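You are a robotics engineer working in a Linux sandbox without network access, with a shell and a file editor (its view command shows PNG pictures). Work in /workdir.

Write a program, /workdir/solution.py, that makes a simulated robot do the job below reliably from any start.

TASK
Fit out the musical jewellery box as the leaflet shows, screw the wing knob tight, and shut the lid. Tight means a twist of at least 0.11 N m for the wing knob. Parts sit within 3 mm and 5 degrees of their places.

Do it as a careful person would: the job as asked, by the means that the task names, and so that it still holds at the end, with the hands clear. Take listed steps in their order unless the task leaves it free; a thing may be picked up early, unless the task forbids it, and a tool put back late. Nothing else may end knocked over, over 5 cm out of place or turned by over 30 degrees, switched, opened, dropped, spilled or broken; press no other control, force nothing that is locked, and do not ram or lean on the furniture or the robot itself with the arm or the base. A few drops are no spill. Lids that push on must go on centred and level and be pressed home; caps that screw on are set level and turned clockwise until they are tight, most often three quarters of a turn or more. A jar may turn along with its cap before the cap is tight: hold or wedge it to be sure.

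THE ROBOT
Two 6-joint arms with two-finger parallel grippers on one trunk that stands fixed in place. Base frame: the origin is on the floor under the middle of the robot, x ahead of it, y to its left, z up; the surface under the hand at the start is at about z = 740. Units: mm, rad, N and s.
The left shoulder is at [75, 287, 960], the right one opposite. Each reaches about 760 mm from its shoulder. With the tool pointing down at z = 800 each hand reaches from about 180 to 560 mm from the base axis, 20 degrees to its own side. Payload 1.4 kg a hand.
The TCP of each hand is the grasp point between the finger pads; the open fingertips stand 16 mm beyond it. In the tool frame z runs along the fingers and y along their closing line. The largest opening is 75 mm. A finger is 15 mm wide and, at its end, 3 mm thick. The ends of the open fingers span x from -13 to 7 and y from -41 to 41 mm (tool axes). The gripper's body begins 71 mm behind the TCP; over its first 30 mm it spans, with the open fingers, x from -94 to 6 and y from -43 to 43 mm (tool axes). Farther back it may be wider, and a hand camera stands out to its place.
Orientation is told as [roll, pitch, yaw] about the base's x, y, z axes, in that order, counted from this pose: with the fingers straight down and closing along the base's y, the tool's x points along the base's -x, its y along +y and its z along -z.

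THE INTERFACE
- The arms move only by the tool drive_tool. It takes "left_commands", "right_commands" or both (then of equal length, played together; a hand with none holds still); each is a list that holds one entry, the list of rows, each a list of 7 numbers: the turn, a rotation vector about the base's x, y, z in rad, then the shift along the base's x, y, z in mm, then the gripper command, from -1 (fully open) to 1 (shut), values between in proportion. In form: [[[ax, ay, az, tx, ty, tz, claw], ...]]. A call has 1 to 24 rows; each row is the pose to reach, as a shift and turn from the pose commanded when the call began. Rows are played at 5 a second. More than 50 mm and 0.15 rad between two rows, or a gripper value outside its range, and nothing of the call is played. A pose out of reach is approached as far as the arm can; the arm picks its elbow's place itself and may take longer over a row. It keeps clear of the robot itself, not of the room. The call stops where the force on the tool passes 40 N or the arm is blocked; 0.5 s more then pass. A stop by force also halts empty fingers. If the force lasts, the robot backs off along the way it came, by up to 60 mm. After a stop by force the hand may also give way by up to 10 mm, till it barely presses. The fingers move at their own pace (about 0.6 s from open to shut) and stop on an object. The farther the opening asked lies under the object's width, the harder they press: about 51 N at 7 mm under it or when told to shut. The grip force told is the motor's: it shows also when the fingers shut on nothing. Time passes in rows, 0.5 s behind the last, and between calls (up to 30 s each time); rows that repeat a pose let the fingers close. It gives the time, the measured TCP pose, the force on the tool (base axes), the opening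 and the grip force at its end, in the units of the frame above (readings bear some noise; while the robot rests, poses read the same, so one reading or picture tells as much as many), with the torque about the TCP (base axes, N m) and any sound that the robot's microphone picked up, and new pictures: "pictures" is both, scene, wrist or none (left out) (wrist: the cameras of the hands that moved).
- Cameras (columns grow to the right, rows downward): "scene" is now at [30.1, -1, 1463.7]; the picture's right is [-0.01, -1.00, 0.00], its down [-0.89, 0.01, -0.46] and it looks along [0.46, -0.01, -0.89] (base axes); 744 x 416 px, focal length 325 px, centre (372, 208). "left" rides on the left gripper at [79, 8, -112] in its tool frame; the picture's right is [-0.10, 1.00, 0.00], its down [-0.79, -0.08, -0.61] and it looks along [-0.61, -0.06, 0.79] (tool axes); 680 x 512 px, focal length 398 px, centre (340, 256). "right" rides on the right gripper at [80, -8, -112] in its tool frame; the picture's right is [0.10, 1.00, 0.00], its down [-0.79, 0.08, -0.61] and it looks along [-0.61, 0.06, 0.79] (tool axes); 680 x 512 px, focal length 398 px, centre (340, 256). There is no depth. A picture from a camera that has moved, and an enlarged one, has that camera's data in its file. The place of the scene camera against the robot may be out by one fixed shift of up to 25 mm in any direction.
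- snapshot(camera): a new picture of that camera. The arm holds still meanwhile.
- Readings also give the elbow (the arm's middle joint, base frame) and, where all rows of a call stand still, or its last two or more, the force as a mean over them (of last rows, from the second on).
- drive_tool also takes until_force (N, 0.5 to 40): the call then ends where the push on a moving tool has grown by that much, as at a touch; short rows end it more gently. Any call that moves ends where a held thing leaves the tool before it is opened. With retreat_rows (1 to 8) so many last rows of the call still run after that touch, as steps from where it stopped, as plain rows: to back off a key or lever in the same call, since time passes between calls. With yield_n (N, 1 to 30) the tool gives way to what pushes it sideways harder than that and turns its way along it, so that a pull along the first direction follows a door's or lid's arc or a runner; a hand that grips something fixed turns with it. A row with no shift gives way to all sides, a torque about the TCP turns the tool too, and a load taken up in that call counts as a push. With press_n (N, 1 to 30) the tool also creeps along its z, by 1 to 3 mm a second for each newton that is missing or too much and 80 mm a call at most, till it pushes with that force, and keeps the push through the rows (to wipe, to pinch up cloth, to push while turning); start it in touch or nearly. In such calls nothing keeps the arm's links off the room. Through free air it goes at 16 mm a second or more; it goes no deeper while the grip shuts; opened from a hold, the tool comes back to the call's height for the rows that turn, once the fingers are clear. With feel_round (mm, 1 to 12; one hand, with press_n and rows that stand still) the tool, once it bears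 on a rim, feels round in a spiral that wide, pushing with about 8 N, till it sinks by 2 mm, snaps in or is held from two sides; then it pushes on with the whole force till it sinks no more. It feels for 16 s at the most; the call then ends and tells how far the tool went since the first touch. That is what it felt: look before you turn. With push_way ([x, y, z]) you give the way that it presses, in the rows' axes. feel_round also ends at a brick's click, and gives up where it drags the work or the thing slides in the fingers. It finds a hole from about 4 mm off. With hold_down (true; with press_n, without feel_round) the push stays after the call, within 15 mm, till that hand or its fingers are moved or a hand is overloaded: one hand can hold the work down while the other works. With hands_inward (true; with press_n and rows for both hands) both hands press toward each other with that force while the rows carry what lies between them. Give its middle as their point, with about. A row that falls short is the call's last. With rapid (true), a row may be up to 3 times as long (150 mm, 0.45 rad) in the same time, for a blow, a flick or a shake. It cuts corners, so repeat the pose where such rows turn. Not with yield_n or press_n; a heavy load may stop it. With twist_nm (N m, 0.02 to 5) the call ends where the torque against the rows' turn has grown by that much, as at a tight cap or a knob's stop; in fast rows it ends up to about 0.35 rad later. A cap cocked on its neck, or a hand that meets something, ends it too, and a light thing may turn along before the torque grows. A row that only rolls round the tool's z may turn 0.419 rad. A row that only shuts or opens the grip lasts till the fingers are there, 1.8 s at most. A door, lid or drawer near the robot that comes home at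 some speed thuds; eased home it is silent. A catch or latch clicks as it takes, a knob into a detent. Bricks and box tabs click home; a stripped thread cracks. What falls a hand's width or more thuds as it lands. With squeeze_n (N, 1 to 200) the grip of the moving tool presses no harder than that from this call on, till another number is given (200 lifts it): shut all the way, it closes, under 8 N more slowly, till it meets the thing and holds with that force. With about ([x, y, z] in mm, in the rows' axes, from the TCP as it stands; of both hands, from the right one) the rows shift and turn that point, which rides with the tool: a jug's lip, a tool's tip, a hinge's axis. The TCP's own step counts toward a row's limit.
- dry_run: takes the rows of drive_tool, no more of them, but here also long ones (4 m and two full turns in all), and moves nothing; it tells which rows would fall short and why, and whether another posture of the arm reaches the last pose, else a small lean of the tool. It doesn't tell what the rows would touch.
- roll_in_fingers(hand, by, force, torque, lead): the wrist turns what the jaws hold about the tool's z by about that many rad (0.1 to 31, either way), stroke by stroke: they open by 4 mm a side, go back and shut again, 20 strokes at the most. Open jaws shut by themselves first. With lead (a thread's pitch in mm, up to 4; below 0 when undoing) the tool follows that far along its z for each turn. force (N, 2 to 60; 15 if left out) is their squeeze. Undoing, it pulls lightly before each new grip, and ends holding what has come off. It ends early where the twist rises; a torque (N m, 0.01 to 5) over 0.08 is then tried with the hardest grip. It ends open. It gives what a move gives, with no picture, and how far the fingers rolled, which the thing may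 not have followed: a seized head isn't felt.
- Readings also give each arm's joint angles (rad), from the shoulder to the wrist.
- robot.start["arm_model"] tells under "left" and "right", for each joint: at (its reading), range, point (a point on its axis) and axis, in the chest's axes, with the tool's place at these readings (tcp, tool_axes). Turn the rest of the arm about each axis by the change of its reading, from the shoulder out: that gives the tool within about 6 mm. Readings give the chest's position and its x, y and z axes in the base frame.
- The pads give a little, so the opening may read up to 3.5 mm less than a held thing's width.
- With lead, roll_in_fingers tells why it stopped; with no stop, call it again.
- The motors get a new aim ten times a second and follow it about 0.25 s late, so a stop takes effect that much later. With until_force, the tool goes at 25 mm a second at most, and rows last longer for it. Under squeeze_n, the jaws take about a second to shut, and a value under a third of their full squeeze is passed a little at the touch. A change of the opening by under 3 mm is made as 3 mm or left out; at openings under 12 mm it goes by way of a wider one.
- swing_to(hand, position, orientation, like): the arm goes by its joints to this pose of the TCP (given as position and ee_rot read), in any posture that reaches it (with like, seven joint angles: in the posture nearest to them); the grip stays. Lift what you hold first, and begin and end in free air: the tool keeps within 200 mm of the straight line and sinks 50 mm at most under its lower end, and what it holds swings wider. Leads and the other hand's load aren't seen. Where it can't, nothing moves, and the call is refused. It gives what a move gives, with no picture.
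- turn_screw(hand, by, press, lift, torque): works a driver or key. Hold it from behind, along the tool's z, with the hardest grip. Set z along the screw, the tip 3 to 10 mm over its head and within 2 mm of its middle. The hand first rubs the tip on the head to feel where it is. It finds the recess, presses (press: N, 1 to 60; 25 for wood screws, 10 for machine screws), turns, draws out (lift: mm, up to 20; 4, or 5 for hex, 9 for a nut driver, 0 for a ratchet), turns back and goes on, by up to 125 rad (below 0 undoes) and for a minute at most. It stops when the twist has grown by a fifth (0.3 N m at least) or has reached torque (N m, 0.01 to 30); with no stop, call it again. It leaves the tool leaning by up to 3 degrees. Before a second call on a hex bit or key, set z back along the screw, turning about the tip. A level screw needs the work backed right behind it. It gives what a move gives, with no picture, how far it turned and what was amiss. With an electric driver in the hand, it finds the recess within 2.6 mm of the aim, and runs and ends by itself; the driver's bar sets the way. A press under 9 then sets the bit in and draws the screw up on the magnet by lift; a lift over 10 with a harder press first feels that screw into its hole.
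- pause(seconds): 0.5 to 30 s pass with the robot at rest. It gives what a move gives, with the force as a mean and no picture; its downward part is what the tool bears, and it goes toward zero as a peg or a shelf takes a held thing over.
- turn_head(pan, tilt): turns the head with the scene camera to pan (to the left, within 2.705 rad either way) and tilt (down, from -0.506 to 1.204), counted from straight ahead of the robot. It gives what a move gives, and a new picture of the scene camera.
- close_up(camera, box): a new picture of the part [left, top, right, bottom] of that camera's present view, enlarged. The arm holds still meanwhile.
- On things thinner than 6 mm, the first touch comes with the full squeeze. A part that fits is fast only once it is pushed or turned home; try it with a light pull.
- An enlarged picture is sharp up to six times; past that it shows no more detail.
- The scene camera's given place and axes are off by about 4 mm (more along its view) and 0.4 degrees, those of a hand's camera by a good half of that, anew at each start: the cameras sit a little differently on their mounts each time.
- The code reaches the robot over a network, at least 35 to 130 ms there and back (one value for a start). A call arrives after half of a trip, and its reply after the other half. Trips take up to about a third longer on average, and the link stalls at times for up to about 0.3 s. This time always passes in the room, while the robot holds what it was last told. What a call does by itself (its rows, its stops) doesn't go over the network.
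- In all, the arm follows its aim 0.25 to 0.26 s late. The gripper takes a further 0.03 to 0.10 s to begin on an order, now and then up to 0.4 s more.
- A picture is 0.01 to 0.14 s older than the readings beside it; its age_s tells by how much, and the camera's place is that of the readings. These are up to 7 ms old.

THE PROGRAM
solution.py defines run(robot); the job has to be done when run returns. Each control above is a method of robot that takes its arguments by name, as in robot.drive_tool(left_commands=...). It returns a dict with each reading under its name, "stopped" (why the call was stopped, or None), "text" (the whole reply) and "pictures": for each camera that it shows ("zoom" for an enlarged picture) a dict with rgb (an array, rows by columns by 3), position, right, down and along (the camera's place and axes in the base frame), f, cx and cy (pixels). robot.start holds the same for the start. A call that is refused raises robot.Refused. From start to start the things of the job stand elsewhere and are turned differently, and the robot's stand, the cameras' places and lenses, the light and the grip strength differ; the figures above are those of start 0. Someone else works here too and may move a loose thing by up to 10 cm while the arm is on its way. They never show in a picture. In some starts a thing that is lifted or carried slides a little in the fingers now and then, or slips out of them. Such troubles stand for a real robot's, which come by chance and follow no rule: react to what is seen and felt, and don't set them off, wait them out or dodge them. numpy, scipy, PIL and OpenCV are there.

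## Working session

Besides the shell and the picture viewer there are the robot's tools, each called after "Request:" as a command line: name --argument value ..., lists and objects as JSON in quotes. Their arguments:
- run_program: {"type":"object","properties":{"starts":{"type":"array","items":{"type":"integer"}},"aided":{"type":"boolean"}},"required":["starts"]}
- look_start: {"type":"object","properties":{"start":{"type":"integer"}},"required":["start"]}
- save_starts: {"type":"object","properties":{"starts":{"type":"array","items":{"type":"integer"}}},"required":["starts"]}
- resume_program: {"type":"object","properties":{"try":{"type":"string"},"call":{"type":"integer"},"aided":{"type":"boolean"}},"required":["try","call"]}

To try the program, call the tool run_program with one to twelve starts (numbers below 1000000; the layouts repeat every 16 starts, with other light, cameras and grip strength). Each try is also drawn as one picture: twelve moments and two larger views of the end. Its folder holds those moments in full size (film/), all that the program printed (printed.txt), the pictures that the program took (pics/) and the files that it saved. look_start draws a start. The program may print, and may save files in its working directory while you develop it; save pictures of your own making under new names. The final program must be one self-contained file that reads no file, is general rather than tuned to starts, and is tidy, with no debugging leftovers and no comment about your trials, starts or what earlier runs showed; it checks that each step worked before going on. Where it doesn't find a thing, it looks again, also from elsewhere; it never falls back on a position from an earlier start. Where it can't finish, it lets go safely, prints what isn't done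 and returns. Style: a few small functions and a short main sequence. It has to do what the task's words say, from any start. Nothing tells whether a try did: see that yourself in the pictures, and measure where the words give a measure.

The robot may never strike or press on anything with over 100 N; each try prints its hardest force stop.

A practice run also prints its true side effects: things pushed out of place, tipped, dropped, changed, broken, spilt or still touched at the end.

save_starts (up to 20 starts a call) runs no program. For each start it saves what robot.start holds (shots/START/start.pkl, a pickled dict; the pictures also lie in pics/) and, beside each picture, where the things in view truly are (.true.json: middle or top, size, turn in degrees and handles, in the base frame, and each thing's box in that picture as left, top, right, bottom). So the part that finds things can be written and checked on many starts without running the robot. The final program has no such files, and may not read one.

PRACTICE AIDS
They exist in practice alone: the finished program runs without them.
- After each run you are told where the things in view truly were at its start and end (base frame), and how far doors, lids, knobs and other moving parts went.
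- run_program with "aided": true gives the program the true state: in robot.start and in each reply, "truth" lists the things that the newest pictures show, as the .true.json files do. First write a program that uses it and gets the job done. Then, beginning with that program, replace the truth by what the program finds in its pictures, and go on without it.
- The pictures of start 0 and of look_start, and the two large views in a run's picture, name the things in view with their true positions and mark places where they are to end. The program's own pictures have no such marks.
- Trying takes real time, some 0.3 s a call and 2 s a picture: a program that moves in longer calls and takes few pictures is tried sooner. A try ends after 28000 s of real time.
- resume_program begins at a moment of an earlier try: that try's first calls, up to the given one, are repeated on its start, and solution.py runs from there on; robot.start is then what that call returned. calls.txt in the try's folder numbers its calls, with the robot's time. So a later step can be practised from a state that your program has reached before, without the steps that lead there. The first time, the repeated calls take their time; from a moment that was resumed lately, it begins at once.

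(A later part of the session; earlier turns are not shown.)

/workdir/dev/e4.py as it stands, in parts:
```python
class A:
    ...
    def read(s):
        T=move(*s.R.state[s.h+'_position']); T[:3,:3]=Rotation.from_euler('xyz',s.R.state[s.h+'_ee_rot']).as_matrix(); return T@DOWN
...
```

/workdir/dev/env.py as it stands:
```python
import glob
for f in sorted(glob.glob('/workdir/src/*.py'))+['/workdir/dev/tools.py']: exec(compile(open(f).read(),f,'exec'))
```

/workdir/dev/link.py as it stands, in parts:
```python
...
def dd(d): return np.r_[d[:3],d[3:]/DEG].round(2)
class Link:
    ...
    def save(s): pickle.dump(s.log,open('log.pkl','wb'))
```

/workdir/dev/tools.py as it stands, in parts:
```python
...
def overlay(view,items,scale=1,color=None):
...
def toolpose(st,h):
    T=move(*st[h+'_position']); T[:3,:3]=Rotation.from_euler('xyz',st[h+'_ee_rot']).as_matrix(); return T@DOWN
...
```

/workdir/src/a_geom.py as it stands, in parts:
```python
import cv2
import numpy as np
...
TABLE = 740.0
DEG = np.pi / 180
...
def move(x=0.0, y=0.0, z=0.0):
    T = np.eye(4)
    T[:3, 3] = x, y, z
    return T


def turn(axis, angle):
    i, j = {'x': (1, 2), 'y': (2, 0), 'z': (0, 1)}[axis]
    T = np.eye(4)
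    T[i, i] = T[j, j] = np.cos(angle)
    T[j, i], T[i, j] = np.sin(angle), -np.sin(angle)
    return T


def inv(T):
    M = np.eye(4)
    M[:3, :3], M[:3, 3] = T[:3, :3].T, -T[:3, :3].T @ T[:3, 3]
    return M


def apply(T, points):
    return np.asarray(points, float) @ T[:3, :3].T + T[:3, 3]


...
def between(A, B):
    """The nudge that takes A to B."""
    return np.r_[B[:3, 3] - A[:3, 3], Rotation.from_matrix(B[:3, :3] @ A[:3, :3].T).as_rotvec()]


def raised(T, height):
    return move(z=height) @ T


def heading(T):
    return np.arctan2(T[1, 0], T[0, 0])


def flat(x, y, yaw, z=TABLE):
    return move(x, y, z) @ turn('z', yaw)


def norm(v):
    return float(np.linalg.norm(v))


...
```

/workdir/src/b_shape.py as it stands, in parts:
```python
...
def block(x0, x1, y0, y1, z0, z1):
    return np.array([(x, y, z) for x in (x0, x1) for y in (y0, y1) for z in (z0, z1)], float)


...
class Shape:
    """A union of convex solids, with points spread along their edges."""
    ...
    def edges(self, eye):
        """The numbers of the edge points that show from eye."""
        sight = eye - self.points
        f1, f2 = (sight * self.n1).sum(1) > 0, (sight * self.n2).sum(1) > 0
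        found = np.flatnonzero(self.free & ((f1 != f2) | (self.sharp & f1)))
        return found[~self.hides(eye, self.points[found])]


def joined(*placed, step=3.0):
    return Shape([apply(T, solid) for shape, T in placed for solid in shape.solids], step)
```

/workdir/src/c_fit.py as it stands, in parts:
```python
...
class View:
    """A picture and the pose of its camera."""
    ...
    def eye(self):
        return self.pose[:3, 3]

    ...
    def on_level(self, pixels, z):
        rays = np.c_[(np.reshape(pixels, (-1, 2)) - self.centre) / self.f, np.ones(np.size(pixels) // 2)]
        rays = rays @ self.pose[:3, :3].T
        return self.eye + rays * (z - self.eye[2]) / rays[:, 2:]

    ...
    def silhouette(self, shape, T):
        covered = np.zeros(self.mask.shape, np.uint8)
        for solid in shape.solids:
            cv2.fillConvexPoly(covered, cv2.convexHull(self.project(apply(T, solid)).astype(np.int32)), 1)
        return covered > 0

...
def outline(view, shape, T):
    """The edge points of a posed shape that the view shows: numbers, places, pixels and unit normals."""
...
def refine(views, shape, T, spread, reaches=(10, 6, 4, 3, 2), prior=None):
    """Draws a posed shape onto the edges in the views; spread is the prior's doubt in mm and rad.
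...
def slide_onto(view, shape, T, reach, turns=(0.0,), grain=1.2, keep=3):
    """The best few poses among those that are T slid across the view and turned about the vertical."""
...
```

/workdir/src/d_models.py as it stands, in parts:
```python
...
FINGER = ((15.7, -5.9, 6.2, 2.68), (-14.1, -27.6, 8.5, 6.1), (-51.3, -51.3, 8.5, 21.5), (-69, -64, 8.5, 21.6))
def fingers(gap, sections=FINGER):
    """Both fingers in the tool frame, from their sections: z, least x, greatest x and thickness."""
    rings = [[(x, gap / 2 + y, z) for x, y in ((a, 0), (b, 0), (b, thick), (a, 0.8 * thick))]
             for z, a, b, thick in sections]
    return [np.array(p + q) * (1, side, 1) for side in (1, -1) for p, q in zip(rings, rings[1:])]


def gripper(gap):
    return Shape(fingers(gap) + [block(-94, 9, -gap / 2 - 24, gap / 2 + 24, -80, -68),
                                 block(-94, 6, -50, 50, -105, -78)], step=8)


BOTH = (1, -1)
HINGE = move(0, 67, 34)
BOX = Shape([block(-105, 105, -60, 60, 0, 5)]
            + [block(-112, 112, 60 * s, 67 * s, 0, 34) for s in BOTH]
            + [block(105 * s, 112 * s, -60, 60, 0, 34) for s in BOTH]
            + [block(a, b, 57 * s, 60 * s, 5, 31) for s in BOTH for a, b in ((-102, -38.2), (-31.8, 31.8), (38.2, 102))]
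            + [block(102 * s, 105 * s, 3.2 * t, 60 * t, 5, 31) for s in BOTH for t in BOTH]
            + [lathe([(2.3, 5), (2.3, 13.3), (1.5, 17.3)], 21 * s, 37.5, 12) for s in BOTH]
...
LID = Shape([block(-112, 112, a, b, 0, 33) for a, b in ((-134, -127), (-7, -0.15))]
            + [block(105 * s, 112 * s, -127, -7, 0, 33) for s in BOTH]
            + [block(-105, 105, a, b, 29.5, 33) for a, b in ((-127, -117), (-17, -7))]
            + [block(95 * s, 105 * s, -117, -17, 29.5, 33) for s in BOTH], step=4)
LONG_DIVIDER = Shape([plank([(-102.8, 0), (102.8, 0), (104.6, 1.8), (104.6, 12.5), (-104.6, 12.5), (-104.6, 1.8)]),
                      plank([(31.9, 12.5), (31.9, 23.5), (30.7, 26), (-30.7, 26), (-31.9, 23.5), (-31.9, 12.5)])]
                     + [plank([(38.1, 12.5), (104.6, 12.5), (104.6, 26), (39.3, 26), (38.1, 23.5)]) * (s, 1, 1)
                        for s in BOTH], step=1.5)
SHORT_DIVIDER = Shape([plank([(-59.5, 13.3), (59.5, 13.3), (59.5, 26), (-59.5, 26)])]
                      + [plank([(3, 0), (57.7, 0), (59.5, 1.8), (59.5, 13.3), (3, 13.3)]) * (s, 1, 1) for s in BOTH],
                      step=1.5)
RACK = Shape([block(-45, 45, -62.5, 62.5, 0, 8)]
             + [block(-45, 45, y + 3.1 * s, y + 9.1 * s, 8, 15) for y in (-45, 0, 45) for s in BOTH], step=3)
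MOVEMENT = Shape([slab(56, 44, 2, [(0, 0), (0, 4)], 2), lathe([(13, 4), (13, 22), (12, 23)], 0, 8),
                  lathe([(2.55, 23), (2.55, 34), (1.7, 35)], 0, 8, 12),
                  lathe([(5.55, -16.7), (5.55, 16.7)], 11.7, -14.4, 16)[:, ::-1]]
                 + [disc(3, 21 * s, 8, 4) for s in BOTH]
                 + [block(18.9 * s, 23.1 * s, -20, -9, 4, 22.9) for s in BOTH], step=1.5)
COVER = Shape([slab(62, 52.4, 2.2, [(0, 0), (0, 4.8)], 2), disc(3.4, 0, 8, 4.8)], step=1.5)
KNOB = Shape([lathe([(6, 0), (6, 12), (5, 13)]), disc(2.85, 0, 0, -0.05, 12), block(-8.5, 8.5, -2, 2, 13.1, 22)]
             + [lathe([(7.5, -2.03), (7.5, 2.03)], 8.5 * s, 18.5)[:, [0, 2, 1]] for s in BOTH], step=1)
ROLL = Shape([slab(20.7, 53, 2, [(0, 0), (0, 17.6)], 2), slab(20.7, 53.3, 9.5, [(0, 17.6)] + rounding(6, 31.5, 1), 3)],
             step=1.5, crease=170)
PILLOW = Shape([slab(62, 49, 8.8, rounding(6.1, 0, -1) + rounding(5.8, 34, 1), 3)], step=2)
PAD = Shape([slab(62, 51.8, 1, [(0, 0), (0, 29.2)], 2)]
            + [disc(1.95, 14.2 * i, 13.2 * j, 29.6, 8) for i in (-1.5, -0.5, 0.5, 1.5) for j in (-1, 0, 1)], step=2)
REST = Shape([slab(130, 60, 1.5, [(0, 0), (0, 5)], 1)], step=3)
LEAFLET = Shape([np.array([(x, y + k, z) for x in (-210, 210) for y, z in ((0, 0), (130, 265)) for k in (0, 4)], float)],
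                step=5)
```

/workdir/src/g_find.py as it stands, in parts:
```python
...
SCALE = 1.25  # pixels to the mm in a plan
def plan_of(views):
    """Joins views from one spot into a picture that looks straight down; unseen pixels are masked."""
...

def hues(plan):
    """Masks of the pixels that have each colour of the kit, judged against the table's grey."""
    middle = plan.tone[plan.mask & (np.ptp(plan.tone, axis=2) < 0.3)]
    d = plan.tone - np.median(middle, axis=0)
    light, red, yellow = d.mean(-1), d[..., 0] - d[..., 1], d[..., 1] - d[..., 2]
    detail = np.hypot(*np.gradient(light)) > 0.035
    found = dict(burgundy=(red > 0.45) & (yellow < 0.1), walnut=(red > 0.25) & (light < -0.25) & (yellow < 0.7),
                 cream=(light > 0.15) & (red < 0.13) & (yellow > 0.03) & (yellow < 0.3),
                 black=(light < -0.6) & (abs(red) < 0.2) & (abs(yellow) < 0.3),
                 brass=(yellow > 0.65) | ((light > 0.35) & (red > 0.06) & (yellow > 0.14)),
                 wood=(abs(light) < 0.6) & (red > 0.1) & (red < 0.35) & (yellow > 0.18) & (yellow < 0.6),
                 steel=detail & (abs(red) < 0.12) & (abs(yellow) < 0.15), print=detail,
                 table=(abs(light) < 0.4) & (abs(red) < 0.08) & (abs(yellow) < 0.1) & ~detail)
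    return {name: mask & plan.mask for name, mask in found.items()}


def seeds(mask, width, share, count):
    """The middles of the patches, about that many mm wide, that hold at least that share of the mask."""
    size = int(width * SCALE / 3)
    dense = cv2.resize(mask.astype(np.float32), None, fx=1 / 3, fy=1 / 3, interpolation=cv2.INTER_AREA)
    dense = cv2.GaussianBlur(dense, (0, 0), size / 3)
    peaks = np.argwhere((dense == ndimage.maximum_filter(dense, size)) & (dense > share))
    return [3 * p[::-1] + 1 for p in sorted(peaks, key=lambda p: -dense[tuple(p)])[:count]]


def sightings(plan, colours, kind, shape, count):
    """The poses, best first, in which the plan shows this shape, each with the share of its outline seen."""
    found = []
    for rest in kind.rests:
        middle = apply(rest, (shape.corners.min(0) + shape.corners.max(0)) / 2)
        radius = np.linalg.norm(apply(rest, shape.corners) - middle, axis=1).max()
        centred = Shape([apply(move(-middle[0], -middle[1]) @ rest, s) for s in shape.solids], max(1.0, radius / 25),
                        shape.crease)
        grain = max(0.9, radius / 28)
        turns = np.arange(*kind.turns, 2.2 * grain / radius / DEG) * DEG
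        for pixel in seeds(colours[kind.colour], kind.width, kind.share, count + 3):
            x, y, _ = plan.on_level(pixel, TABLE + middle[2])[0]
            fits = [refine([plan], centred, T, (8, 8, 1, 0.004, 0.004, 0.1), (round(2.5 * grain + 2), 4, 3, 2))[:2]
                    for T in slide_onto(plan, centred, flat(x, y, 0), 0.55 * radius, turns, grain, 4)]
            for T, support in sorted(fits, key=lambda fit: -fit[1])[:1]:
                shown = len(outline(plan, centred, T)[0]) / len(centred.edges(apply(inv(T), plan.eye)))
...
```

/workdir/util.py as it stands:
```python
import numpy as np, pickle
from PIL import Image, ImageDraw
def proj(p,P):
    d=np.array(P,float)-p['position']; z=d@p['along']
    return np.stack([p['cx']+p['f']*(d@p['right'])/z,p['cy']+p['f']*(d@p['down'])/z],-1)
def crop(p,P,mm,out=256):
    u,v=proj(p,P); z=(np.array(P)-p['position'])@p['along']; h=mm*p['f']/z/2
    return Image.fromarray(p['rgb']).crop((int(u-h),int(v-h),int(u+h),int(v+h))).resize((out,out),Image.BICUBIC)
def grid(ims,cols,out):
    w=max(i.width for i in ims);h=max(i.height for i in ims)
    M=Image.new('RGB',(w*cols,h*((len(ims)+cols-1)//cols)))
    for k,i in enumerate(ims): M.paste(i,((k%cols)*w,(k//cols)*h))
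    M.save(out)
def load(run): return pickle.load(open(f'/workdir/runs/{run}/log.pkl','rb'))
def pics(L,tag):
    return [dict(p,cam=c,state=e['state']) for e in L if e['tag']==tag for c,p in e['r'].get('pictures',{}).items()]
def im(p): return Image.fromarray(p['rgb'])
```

```bash
cd /workdir && cat > src/e_kit.py <<'E'


@dataclass(eq=False)
class Thing:
    """Something on the table, with what is known of where it is."""
    name: str
    shape: Shape
    colour: str
    width: float  # of its patch of that colour
    share: float  # of its silhouette that has the colour, at least
    turns: tuple = (0, 360)  # the headings, in degrees, at which it looks different
    rests: tuple = (move(),)  # the ways in which it may lie on the table
    pose: np.ndarray = None
E
sed -i 's/^import cv2/from dataclasses import dataclass\n\nimport cv2/' src/a_geom.py
python3 - <<'E'
s=open('/workdir/src/g_find.py').read()
s=s[:s.index('def hues')]
s+='''def hues(plan):
    """Masks of the pixels that have each colour of the kit, judged against the grey of the table top."""
    light = plan.tone.mean(-1)
    slope = np.hypot(*np.gradient(cv2.GaussianBlur(light, (0, 0), 0.7)))
    detail = slope > max(0.02, 4.5 * np.median(slope[plan.mask]))
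    plain = plan.mask & ~ndimage.binary_dilation(detail) & (np.ptp(plan.tone, axis=2) < 0.3) & (light > 4.0)
    patches, _ = ndimage.label(ndimage.binary_opening(plain, iterations=3))
    top = patches == np.bincount(patches[patches > 0], minlength=2).argmax()
    table = cv2.fillConvexPoly(np.zeros(top.shape, np.uint8), cv2.convexHull(np.argwhere(top)[:, ::-1].copy()), 1) > 0
    d = plan.tone - np.median(plan.tone[top], axis=0)
    light, red, yellow = d.mean(-1), d[..., 0] - d[..., 1], d[..., 1] - d[..., 2]
    grey = (abs(red) < 0.12) & (abs(yellow) < 0.15)
    found = dict(burgundy=(red > 0.45) & (yellow < 0.1), walnut=(red > 0.25) & (light < -0.25) & (yellow < 0.7),
                 cream=(light > 0.15) & (red < 0.13) & (yellow > 0.03) & (yellow < 0.3),
                 black=(light < -0.6) & (abs(red) < 0.2) & (abs(yellow) < 0.3),
                 brass=(yellow > 0.65) | ((light > 0.35) & (red > 0.06) & (yellow > 0.14)),
                 wood=(abs(light) < 0.6) & (red > 0.1) & (red < 0.35) & (yellow > 0.18) & (yellow < 0.6),
                 steel=detail & ndimage.minimum_filter(grey, 9) & ndimage.minimum_filter(table, 9))
    near = ndimage.maximum_filter(table, 61) & plan.mask
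    return {name: mask & near for name, mask in found.items()} | dict(print=detail & plan.mask, table=top)


def seeds(mask, width, share, count):
    """The middles of the patches, about that many mm wide, that hold at least that share of the mask."""
    size = int(width * SCALE / 3)
    dense = cv2.resize(mask.astype(np.float32), None, fx=1 / 3, fy=1 / 3, interpolation=cv2.INTER_AREA)
    dense = cv2.GaussianBlur(dense, (0, 0), size / 3)
    peaks = np.argwhere((dense == ndimage.maximum_filter(dense, size)) & (dense > 0.6 * share))
    return [3 * p[::-1] + 1 for p in sorted(peaks, key=lambda p: -dense[tuple(p)])[:count]]


def sightings(plan, colour, thing, shape, tries=6, doubt=2.0):
    """The poses in which the plan shows this shape, best first, each with its merit; doubt is that of the height."""
    found = []
    for rest in thing.rests:
        corners = apply(rest, shape.corners)
        middle = (corners.min(0) + corners.max(0)) / 2
        lying = move(*-middle[:2]) @ rest
        centred = Shape([apply(lying, s) for s in shape.solids], max(1.0, shape.radius / 25), shape.crease)
        grain = max(0.9, centred.radius / 28)
        turns = np.arange(*thing.turns, 2.2 * grain / centred.radius / DEG) * DEG
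        reaches = (round(2.5 * grain + 2), round(1.5 * grain + 2), round(grain + 2), 3, 2)
        for pixel in seeds(colour, thing.width, thing.share, tries):
            x, y, _ = plan.on_level(pixel, TABLE + middle[2])[0]
            fits = [refine([plan], centred, T, (8, 8, doubt, 0.01, 0.01, 0.1), reaches)[:2]
                    for T in slide_onto(plan, centred, flat(x, y, 0), 0.6 * max(centred.radius, thing.width), turns,
                                        grain, 5)]
            for T, support in sorted(fits, key=lambda fit: -fit[1])[:1]:
                shown = len(outline(plan, centred, T)[0]) / len(centred.edges(apply(inv(T), plan.eye)))
                inside = plan.silhouette(centred, T) & plan.mask
                if shown > 0.35 and colour[inside].mean() > thing.share:
                    found.append((support * shown ** 0.2, flat(*T[:2, 3], heading(T), T[2, 3]) @ lying))
    return sorted(found, key=lambda item: -item[0])
'''
open('/workdir/src/g_find.py','w').write(s)
E
cat > /tmp/f.py <<'E'
exec(open('/workdir/dev/env.py').read())
from types import SimpleNamespace as NS
ALL=pickle.load(open('dev/layouts.pkl','rb')); I=np.eye(4)
def K(colour,width,share,turns=(0,360),rests=(I,)): return NS(colour=colour,width=width,share=share,turns=turns,rests=rests)
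OPEN=joined((BOX,I),(LID,HINGE@turn('x',-np.pi)))
FULL=joined((RACK,I),(LONG_DIVIDER,move(0,45,8.05)),(SHORT_DIVIDER,move(0,0,8.05)),(SHORT_DIVIDER,move(0,-45,8.05)))
FOOT=Shape([block(-210,210,0,1,0,2)]+[np.array([(s*x,y+k,z) for x in (209,210) for y,z in ((1,2),(40,80)) for k in (0,1)],float) for s in BOTH],5)
J=[('jewellery box',K('walnut',200,.3),OPEN,1),('leaflet',K('print',300,.1,(-115,-65)),FOOT,1),('divider rack',K('wood',110,.35),FULL,1),('parts rest',K('wood',60,.2,(0,180)),REST,1),
('movement cover',K('brass',50,.4,rests=(move(z=14),)),COVER,1),('music movement',K('brass',35,.12),MOVEMENT,1),('watch pillow',K('cream',50,.35,(0,180)),PILLOW,2),
('earring pad',K('black',55,.5,(0,180)),PAD,1),('ring roll',K('burgundy',30,.4,(0,180)),ROLL,3),('wing knob',K('steel',25,.1,rests=(move(z=9.9)@turn('x',108*DEG),)),KNOB,1)]
for s in map(int,sys.argv[1:]):
    L=load(f'012_start{s}'); sh=I; t0=time.time()
    for it in range(2):
        P=plan_of([View(p,sh) for p in pics(L,'tile')])
        rows=np.flatnonzero((P.tone[:,int(150*SCALE):int(850*SCALE)].mean(-1)<4.3).mean(1)>.8); rows=rows[rows>750]
        if len(rows): P.mask[rows[0]-3:,:int(1010*SCALE)]=False
        C=hues(P)
        if it==0: sup,T=sightings(P,C['walnut'],J[0][1],OPEN,2,20)[0]; sh=move(z=740-T[2,3]); print(s,'%.2f dz %.1f'%(sup,sh[2,3]),end=' ')
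    items=[]; taken=np.zeros(P.mask.shape,bool)
    for name,k,S,n in J:
        F=sightings(P,C[k.colour]&~taken,k,S); out=[]
        for sup,T in F[:n+1]:
            c=apply(T,(0,0,13 if 'knob' in name else 0)); tr=[t for t in ALL[s%16] if t['name']==name]
            if tr:
                t=min(tr,key=lambda t:norm(c[:2]-t['centre'][:2])); per=k.turns[1]; dy=(heading(T)/DEG-t['yaw']-(90 if 'rack' in name else 0)+per/2)%per-per/2
                out.append('%.2f(%d,%d,%d)'%(sup,*np.round(c[:2]-t['centre'][:2]),round(dy)))
            else: out.append('%.2f'%sup)
        print(name.split()[-1],' '.join(out),end=' | ')
        for sup,T in F[:n]:
            items.append((S,T))
            if name!='parts rest': taken|=ndimage.maximum_filter(P.silhouette(LEAFLET if S is FOOT else S,T),11)
    print('%.0fs'%(time.time()-t0))
    P.rgb=P.rgb.copy(); P.rgb[C['table'],2]+=30; P.mask[:]=True; overlay(P,items).resize((1000,617)).save(f'/tmp/f{s}.png')
E
(python3 /tmp/f.py 100 101 102 103 > /tmp/o1 & python3 /tmp/f.py 104 105 106 107 > /tmp/o2; wait; cat /tmp/o1 /tmp/o2)
```

```text
100 0.71 dz 10.7 box 0.71(18,9,0) 0.45(285,30,180) | leaflet 0.65 0.27 | rack 0.73(17,9,0) | rest 0.70(17,9,0) 0.55(14,10,0) | cover 0.80(17,9,0) | movement 0.70(18,9,0) | pillow 0.83(18,9,-1) 0.82(19,9,0) | pad 0.76(22,6,0) | roll 0.87(18,9,0) 0.76(18,9,-1) 0.75(17,9,-1) | knob 0.55(16,9,0) 0.25(236,-297,142) | 8s
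101 0.72 dz 11.9 box  | leaflet 0.58 0.56 | rack 0.68(8,9,0) | rest 0.69(5,8,1) | cover 0.78(5,7,1) | movement 0.20(615,915,-46) | pillow  | pad 0.22(21,882,-53) | roll 0.40(98,287,-46) | knob 0.54(6,10,0) 0.42(-168,263,76) | 7s
102 0.73 dz -1.7 box 0.73(-7,8,-1) | leaflet 0.65 0.46 | rack 0.74(-4,9,-1) | rest 0.75(-2,8,0) | cover 0.83(-3,8,0) | movement 0.68(-9,10,-1) | pillow 0.83(-9,8,-1) 0.80(-8,7,-1) | pad 0.72(-8,8,-1) | roll 0.87(-6,9,-1) 0.84(-6,8,-1) 0.80(-8,9,-1) | knob 0.66(-3,9,-1) 0.26(-160,-495,-26) | 8s
103 0.72 dz 10.3 box 0.72(-5,13,0) | leaflet 0.66 0.53 | rack 0.75 0.29 | rest 0.75(-7,13,0) 0.40(-19,14,0) | cover 0.86(-7,12,0) | movement 0.69(-3,14,0) | pillow 0.81(-3,12,0) 0.81(-3,13,0) | pad 0.73(0,12,0) | roll 0.84(-1,11,0) 0.84(-1,10,0) 0.82(-2,10,1) | knob 0.64(-7,14,0) 0.23(196,-752,130) | 6s
104 0.70 dz 12.8 box 0.71(5,-6,0) | leaflet 0.58 0.57 | rack 0.70(5,-6,0) | rest 0.66(4,-5,0) 0.66(4,-5,0) | cover 0.66(5,-6,0) 0.35(-90,-595,-144) | movement 0.63(7,-6,0) 0.22(611,675,-178) | pillow 0.82(7,-6,0) 0.80(8,-7,0) 0.30(224,-172,-9) | pad 0.67(7,-7,0) | roll 0.76(8,-7,1) 0.75(6,-5,1) 0.71(8,-7,-2) | knob 0.51(5,-6,0) 0.29(55,356,-102) | 8s
105 0.68 dz 18.7 box 0.68(5,-4,0) | leaflet 0.58 0.50 | rack 0.74(7,-4,0) | rest 0.70(8,-4,-1) 0.52(426,-238,23) | cover 0.82(7,-4,-1) | movement 0.65(4,-5,0) 0.33(198,-3,16) | pillow 0.85(5,-5,0) 0.55(420,356,-49) 0.39(438,190,-58) | pad 0.71(4,-7,0) 0.24(-20,918,-15) | roll 0.89(6,-4,0) 0.88(4,-6,-1) 0.81(4,-3,-1) 0.58(60,168,21) | knob 0.64(8,-5,-1) 0.41(247,-449,142) | 11sTraceback (most recent call last):
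  File "/tmp/f.py", line 18, in <module>
    if it==0: sup,T=sightings(P,C['walnut'],J[0][1],OPEN,2,20)[0]; sh=move(z=740-T[2,3]); print(s,'%.2f dz %.1f'%(sup,sh[2,3]),end=' ')
                    ~~~~~~~~~~~~~~~~~~~~~~~~~~~~~~~~~~~~~~~~~~^^^
IndexError: list index out of range
```

```bash
cd /workdir && python3 -c "
from util import *
grid([Image.open(f'/tmp/f{s}.png') for s in (101,105)],2,'/tmp/a.png')"
```

```text
(no output)
```

View /tmp/a.png

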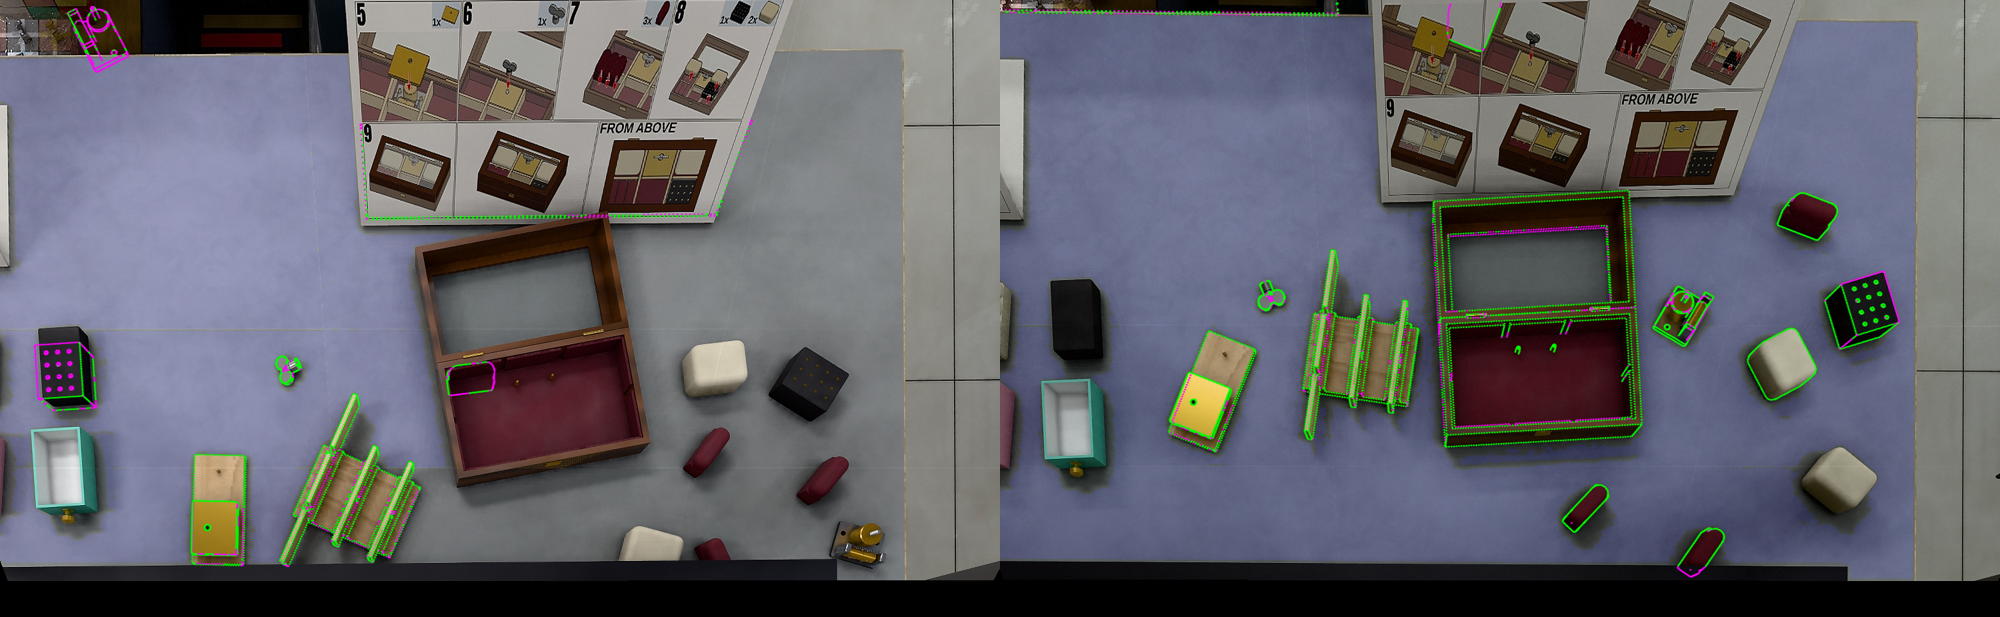

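```bash
cd /workdir && python3 - <<'E'
s=open('/workdir/src/g_find.py').read()
a,b=s.index('def hues'),s.index('def seeds')
s=s[:a]+'''def hues(plan):
    """Masks of the pixels that have each colour of the kit, judged against the grey of the table around them."""
    light = plan.tone.mean(-1)
    slope = np.hypot(*np.gradient(cv2.GaussianBlur(light, (0, 0), 0.7)))
    detail = slope > max(0.02, 4.5 * np.median(slope[plan.mask]))
    plain = plan.mask & ~ndimage.maximum_filter(detail, 9) & (np.ptp(plan.tone, axis=2) < 0.3) & (light > 4.2)
    usual = np.median(plan.tone[plain], axis=0)
    plain &= abs(light - usual.mean()) < 0.35
    weight = cv2.blur(plain.astype(np.float32), (251, 251))[..., None] + 0.05
    d = plan.tone - usual - cv2.blur((plan.tone - usual) * plain[..., None], (251, 251)) / weight
    light, red, yellow = d.mean(-1), d[..., 0] - d[..., 1], d[..., 1] - d[..., 2]
    found = dict(burgundy=(red > 0.45) & (yellow < 0.1), walnut=(red > 0.25) & (light < -0.25) & (yellow < 0.7),
                 cream=(light > 0.1) & (red < 0.13) & (yellow > 0.04) & (yellow < 0.3),
                 black=(light < -0.6) & (abs(red) < 0.2) & (abs(yellow) < 0.3),
                 brass=(yellow > 0.65) | ((light > 0.35) & (red > 0.06) & (yellow > 0.14)),
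                 wood=(abs(light) < 0.6) & (red > 0.1) & (red < 0.35) & (yellow > 0.18) & (yellow < 0.6),
                 steel=detail & ndimage.minimum_filter((abs(red) < 0.12) & (abs(yellow) < 0.15), 9))
    return {name: mask & plan.mask for name, mask in found.items()}


'''+s[b:]
s+='''

def leaflet_behind(plan, box):
    """The pose of the leaflet's foot, which stands across the table beyond the box."""
    foot = Shape([LEAFLET.corners * (1, 0.3, 0.3)], step=5)
    guesses = slide_onto(plan, foot, flat(box[0, 3] + 210, box[1, 3], 0), 150, np.arange(-105, -74, 2.5) * DEG, 4, 6)
    fits = [refine([plan], foot, T, (8, 8, 1, 0.003, 0.003, 0.1)) for T in guesses]
    return max(fits, key=lambda fit: fit[1])[0]
'''
open('/workdir/src/g_find.py','w').write(s)
s=open('/tmp/f.py').read()
s=s.replace("('leaflet',K('print',300,.1,(-115,-65)),FOOT,1),","").replace("K('cream',50,.35","K('cream',50,.25").replace("P.rgb[C['table'],2]+=30; ","")
s=s.replace("    print('%.0fs'","            if S is OPEN: LF=leaflet_behind(P,T); items.append((LEAFLET,LF)); taken|=ndimage.maximum_filter(P.silhouette(LEAFLET,LF),11)\n    print('%.0fs'").replace("resize((1000,617))","resize((500,308))")
open('/tmp/f.py','w').write(s)
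E
(python3 /tmp/f.py 100 101 102 103 > /tmp/o1 & python3 /tmp/f.py 104 105 106 107 > /tmp/o2; wait; cat /tmp/o1 /tmp/o2);  python3 -c "
from util import *
grid([Image.open(f'/tmp/f{s}.png') for s in range(100,108)],4,'/tmp/a.png')"
```

```text
100 0.71 dz 10.7 box 0.71(18,9,0) 0.45(285,30,180) | rack 0.73(17,9,0) | rest 0.70(17,9,0) 0.55(14,10,0) | cover 0.80(17,9,0) | movement 0.70(18,9,0) | pillow 0.83(18,9,-1) 0.82(19,9,0) | pad 0.76(22,6,0) 0.36(-609,-301,-42) | roll 0.87(18,9,0) 0.76(18,9,-1) 0.75(17,9,-1) | knob 0.55(16,9,0) 0.23(247,-894,-79) | 7s
101 0.72 dz 11.9 box 0.72(9,9,1) | rack 0.68(8,9,0) | rest 0.69(5,8,1) | cover 0.78(5,7,1) 0.47(594,120,3) | movement 0.70(13,9,1) 0.24(629,889,-72) | pillow 0.80(13,9,1) 0.73(10,8,1) | pad 0.74(14,7,1) 0.30(443,630,34) | roll 0.85(13,8,1) 0.83(12,8,0) 0.74(11,8,-1) | knob 0.54(6,10,0) 0.36(388,327,-66) | 8s
102 0.73 dz -1.7 box 0.73(-7,8,-1) | rack 0.73(-4,9,-1) | rest 0.75(-2,8,0) | cover 0.83(-3,8,0) | movement 0.68(-9,10,-1) | pillow 0.83(-9,8,-1) 0.80(-8,7,-1) | pad 0.72(-8,8,-1) | roll 0.87(-6,9,-1) 0.84(-6,8,-1) 0.80(-8,9,-1) | knob 0.67(-3,9,-1) 0.26(14,-1055,89) | 10s
103 0.72 dz 10.3 box 0.72(-5,13,0) | rack 0.75 0.29 | rest 0.75(-7,13,0) 0.40(-19,14,0) | cover 0.86(-7,12,0) | movement 0.69(-3,14,0) | pillow 0.81(-3,12,0) 0.81(-3,13,0) | pad 0.73(0,12,0) | roll 0.84(-1,11,0) 0.84(-1,10,0) 0.82(-2,10,1) | knob 0.23(-117,-842,14) 0.22(113,-318,135) | 6s
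104 0.70 dz 12.8 box 0.71(5,-6,0) | rack 0.70(5,-6,0) | rest 0.66(4,-5,0) 0.66(4,-5,0) | cover 0.66(5,-6,0) 0.35(-90,-595,-144) | movement 0.63(7,-6,0) 0.30(647,697,-174) | pillow 0.82(7,-6,0) 0.80(8,-7,0) | pad 0.67(7,-7,0) 0.24(629,769,-29) | roll 0.76(8,-7,1) 0.75(6,-5,1) 0.71(8,-7,-2) | knob 0.51(5,-6,0) 0.29(55,356,-102) | 13s
105 0.68 dz 18.7 box 0.68(5,-4,0) | rack 0.74(7,-4,0) | rest 0.70(8,-4,-1) 0.41(4,-3,1) | cover 0.82(7,-4,-1) | movement 0.65(4,-5,0) | pillow 0.86(3,-4,0) 0.85(5,-5,0) | pad 0.71(4,-7,0) 0.24(-20,918,-15) | roll 0.89(6,-4,0) 0.88(4,-6,-1) 0.81(4,-3,-1) | knob 0.64(8,-5,-1) 0.38(358,-76,155) | 8s
106 0.73 dz 15.3 box 0.73(2,4,0) | rack 0.70(1,5,1) 0.12(132,112,-170) | rest 0.70(-1,5,0) | cover 0.79(-2,4,0) 0.45(443,142,-96) | movement 0.67(4,3,-1) 0.29(616,880,-5) | pillow 0.81(5,4,1) 0.79(4,4,0) | pad 0.75(6,1,1) 0.20(499,771,4) | roll 0.82(4,3,0) 0.82(4,2,0) 0.75(4,4,-2) | knob 0.59(-1,3,1) 0.28(162,101,-56) | 10s
107 0.72 dz 17.2 box 0.72(4,5,-1) | rack 0.72 0.14 | rest 0.70(6,5,0) | cover 0.74(5,4,0) | movement 0.65(3,7,0) | pillow 0.82(4,6,0) 0.81(5,5,0) | pad 0.69(5,4,0) | roll 0.82(6,6,0) 0.78(6,2,0) 0.73(5,4,-1) | knob 0.68(5,6,-1) 0.21(137,-819,-51) | 6s
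```

View /tmp/a.png

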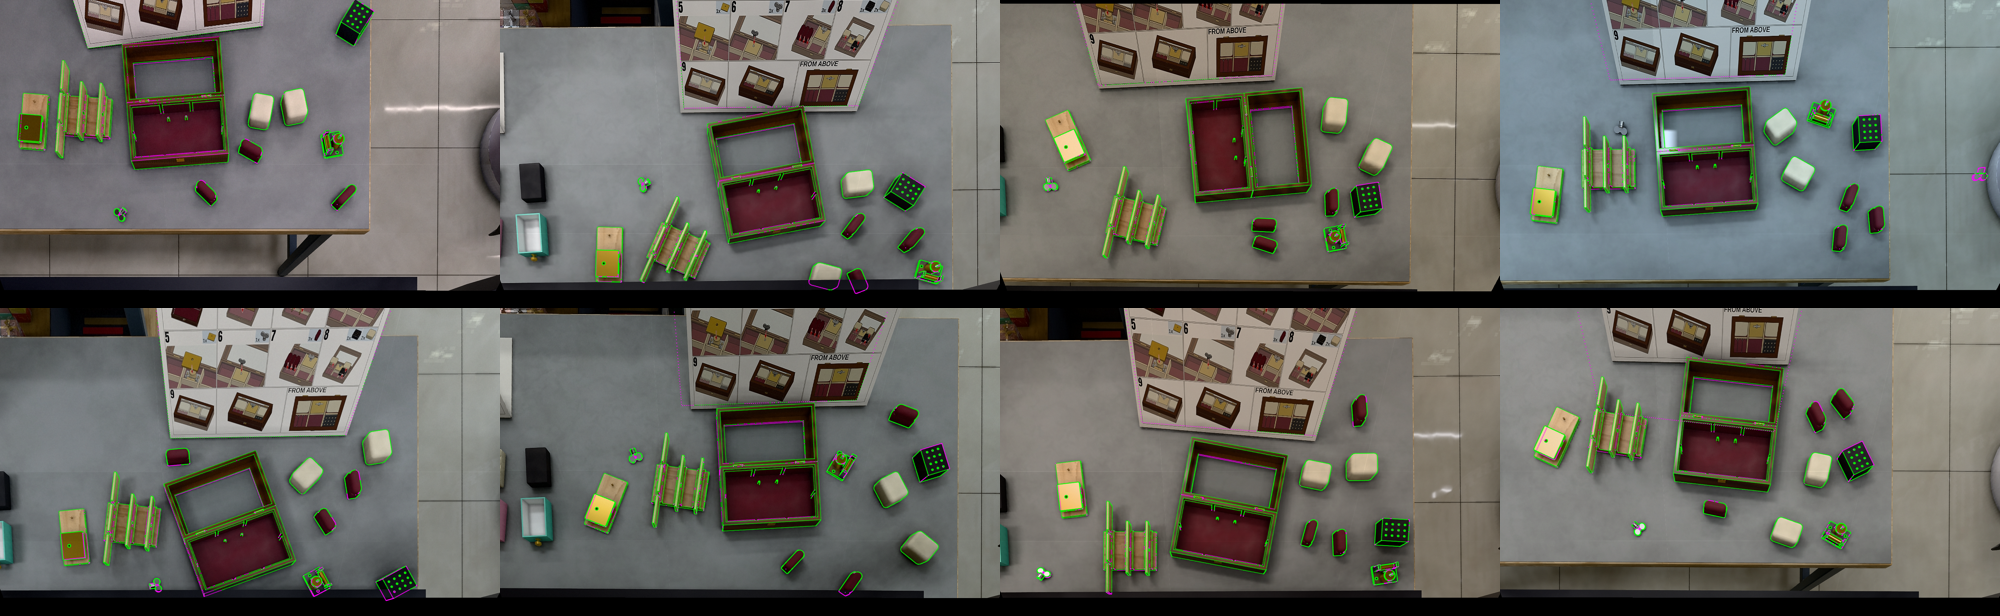

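```bash
cd /workdir && cat > /tmp/h.py <<'E'
exec(open('/workdir/dev/env.py').read())
ALL=pickle.load(open('dev/layouts.pkl','rb')); I=np.eye(4)
OPEN=joined((BOX,I),(LID,HINGE@turn('x',-np.pi)))
F=Shape(fingers(75,FINGER[:3]),1.5,170); G=[]
for s in map(int,sys.argv[1:]):
    L=load(f'012_start{s}'); b=[t for t in ALL[s%16] if t['name']=='jewellery box'][0]; B=flat(*b['centre'][:2],b['yaw']*DEG)
    for h in ('left','right'):
        PP=pics(L,'park_'+h)+pics(L,'box_'+h); V=[View(p,inv(toolpose(p['state'],h))) for p in PP]
        D,sup,_=refine(V,F,I,(3,3,3,.004,.004,.004),(16,12,8,6,4,3,2))
        each=[dd(between(D,refine([v],F,I,(3,3,3,.004,.004,.004),(16,12,8,6,4,3,2))[0]))[:3] for v in V]
        print(s,h,'D',dd(between(I,D))[:3],'%.2f'%sup,'dev',np.abs(each).max(0),end=' ')
        for p in PP[1:]:
            T=toolpose(p['state'],h); v=View(p,T@inv(D)@inv(T)); v.blockers=[(gripper(75),T,4)]; t0=time.time()
            c=[M for dz in (-12,0,12) for M in slide_onto(v,OPEN,raised(B,dz),40,np.arange(-8,9,2)*DEG,2.5,2)]
            fits=[refine([v],OPEN,M,(15,15,15,.06,.06,.06),(16,12,8,6,4,3,2)) for M in c]
            M,sup,_=max(fits,key=lambda r:r[1]); e=between(T,B@inv(M)@T)
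            print('|%.2f'%sup,np.r_[e[:3].round(),(e[3:]/DEG).round(1)],end=''); G.append((s,h,p,D,M,sup))
        print(' %.1fs'%(time.time()-t0))
pickle.dump(G,open(f'/tmp/G{sys.argv[1]}.pkl','wb'))
E
(python3 /tmp/h.py 100 101 102 103 > /tmp/o1 & python3 /tmp/h.py 104 105 106 107 > /tmp/o2; wait; cat /tmp/o1 /tmp/o2 | tr -s ' ')
```

```text
100 left D [-1.51 -2. 0.74] 0.42 dev [0.39 0.48 0.36] |0.73 [-2. 4. -3. 2.9 1. 2. ]|0.69 [ 1. 6. -4. 3.5 0.9 2.4]|0.68 [-0. 3. -6. 3.2 1.3 2. ] 0.9s
100 right D [-0.19 -2.04 -3.78] 0.33 dev [1.21 1.89 1.24] |0.68 [ 4. -6. -7. -2.4 0.9 2.3]|0.65 [ 1. -4. -10. -2.5 0.8 2.4]|0.66 [ 6. -4. -7. -2.9 1. 2. ] 0.8s
101 left D [-0.07 2.17 -1.83] 0.33 dev [0.27 0.93 1.09] |0.68 [ 3. 6. -7. -0.1 2.3 -0.6]|0.62 [ 3. 7. -8. 0. 2.1 0.6]|0.63 [ 1. 5. -5. -0.5 2.4 0. ] 0.9s
101 right D [-0.4 -1.58 0.34] 0.40 dev [0.91 0.49 0.5 ] |0.67 [-0. 6. 2. 1.6 -3.3 -0.6]|0.60 [ 1. 5. 4. 0.9 -2.2 -0.1]|0.66 [-0. 7. 3. 1.8 -2.8 -0.8] 0.8s
102 left D [ 0.92 -2.34 0.12] 0.51 dev [0.1 0.3 0.5] |0.72 [-1. 0. 1. 0.4 -1.5 -1.1]|0.72 [ 1. -1. 1. -0.1 -1.2 -1. ]|0.69 [-2. -1. 0. 0.3 -1.3 -1.3] 0.8s
102 right D [-1.43 -2.23 0.21] 0.34 dev [1.38 0.86 1.12] |0.64 [-1. 1. 1. 1.1 0.1 0.9]|0.65 [-2. -1. 0. 1. -0.5 1. ]|0.67 [-1. -0. -1. 1.1 0.5 0.6] 0.8s
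103 left D [-0.14 0.62 -0.44] 0.49 dev [0.1 0.19 0.84] |0.72 [ 1. -2. 2. -0.3 -2.1 -4.4]|0.66 [ 4. -7. 0. -0.9 -0.8 -4.2]|0.69 [-2. -2. 1. -0.8 -1.4 -4.5] 0.9s
103 right D [-2.89 -0.25 1.07] 0.37 dev [1.32 0.51 0.56] |0.61 [-1. -2. 3. 2.4 0.4 0.2]|0.62 [-1. -0. 4. 2.3 0.1 -0.2]|0.63 [ 0. -0. 0. 2.3 0.9 -0.6] 0.8s
104 left D [-3.41 0.23 3.18] 0.52 dev [0.36 0.31 1.05] |0.72 [-2. -9. -2. -0.7 -2.9 -2. ]|0.70 [-1. -9. -1. -0.8 -2.7 -1.8]|0.72 [-4. -7. -3. -0.4 -3. -2.2] 0.9s
104 right D [-3.4 1.52 -0.69] 0.37 dev [0.91 0.53 1.05] |0.72 [-0. 5. -4. 2.2 -0.5 4. ]|0.70 [-3. 3. -1. 2.3 -0.9 4.3]|0.67 [-0. 7. -4. 1.6 -0.3 3.8] 0.8s
105 left D [ 2.24 0.78 -0.55] 0.44 dev [0.47 0.41 0.65] |0.73 [ 0. -2. 1. 0.2 -2.4 -2.5]|0.67 [ 2. -4. 0. -0.2 -1.9 -2.4]|0.69 [-2. -2. -2. 0.2 -2.2 -2.8] 0.9s
105 right D [-2.35 3.07 -1.39] 0.33 dev [1.56 1.02 1.77] |0.67 [ 1. -4. -1. 0.2 1.6 -2.8]|0.67 [ 1. -2. -0. 0.2 1.3 -2.5]|0.64 [-0. -7. -2. -0.6 1.9 -3. ] 0.8s
106 left D [ 3.77 0.48 -4.71] 0.41 dev [0.27 0.3 1.33] |0.69 [ 2. -2. -3. 0.1 -1.1 -2.5]|0.64 [ 3. -3. -3. 0.5 -1.3 -2.3]|0.66 [-1. -0. -3. 0.4 -0.8 -2.7] 0.9s
106 right D [ 2.54 0.78 -1.32] 0.35 dev [1.45 0.93 1.81] |0.68 [ 2. -4. 1. 0.5 0.5 2.8]|0.69 [-2. -2. 2. -0.1 0.3 3. ]|0.64 [ 5. -1. 1. -0.9 1.1 2.9] 0.8s
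107 left D [1.28 0.93 0.13] 0.48 dev [0.35 0.26 0.6 ] |0.73 [ 1. 9. -7. 1.9 2.2 1.3]|0.68 [ 2. 11. -9. 2.1 2.5 1.4]|0.68 [ 1. 7. -9. 2.2 2.2 1.4] 0.9s
107 right D [-3.45 -2.4 1.28] 0.32 dev [1.02 1.58 1.8 ] |0.70 [ 3. -7. -4. -0.7 1.6 0.8]|0.69 [-0. -5. -5. -0.7 1.5 1. ]|0.68 [ 4. -7. -6. -1.2 1.8 0.6] 0.8s
```

```bash
cd /workdir && cat > /tmp/h2.py <<'E'
exec(open('/workdir/dev/env.py').read())
G=pickle.load(open('/tmp/G100.pkl','rb')); F=Shape(fingers(75,FINGER[:3]),1.5,170)
ims=[]
for k in (0,3,9,15):
    s,h,p,D,M,sup=G[k]; T=toolpose(p['state'],h); v=View(p); ims.append(overlay(v,[(F,T@D)],1.4).crop((0,240,952,716)))
grid(ims,2,'/tmp/a.png')
E
python3 /tmp/h2.py
```

```text
(no output)
```

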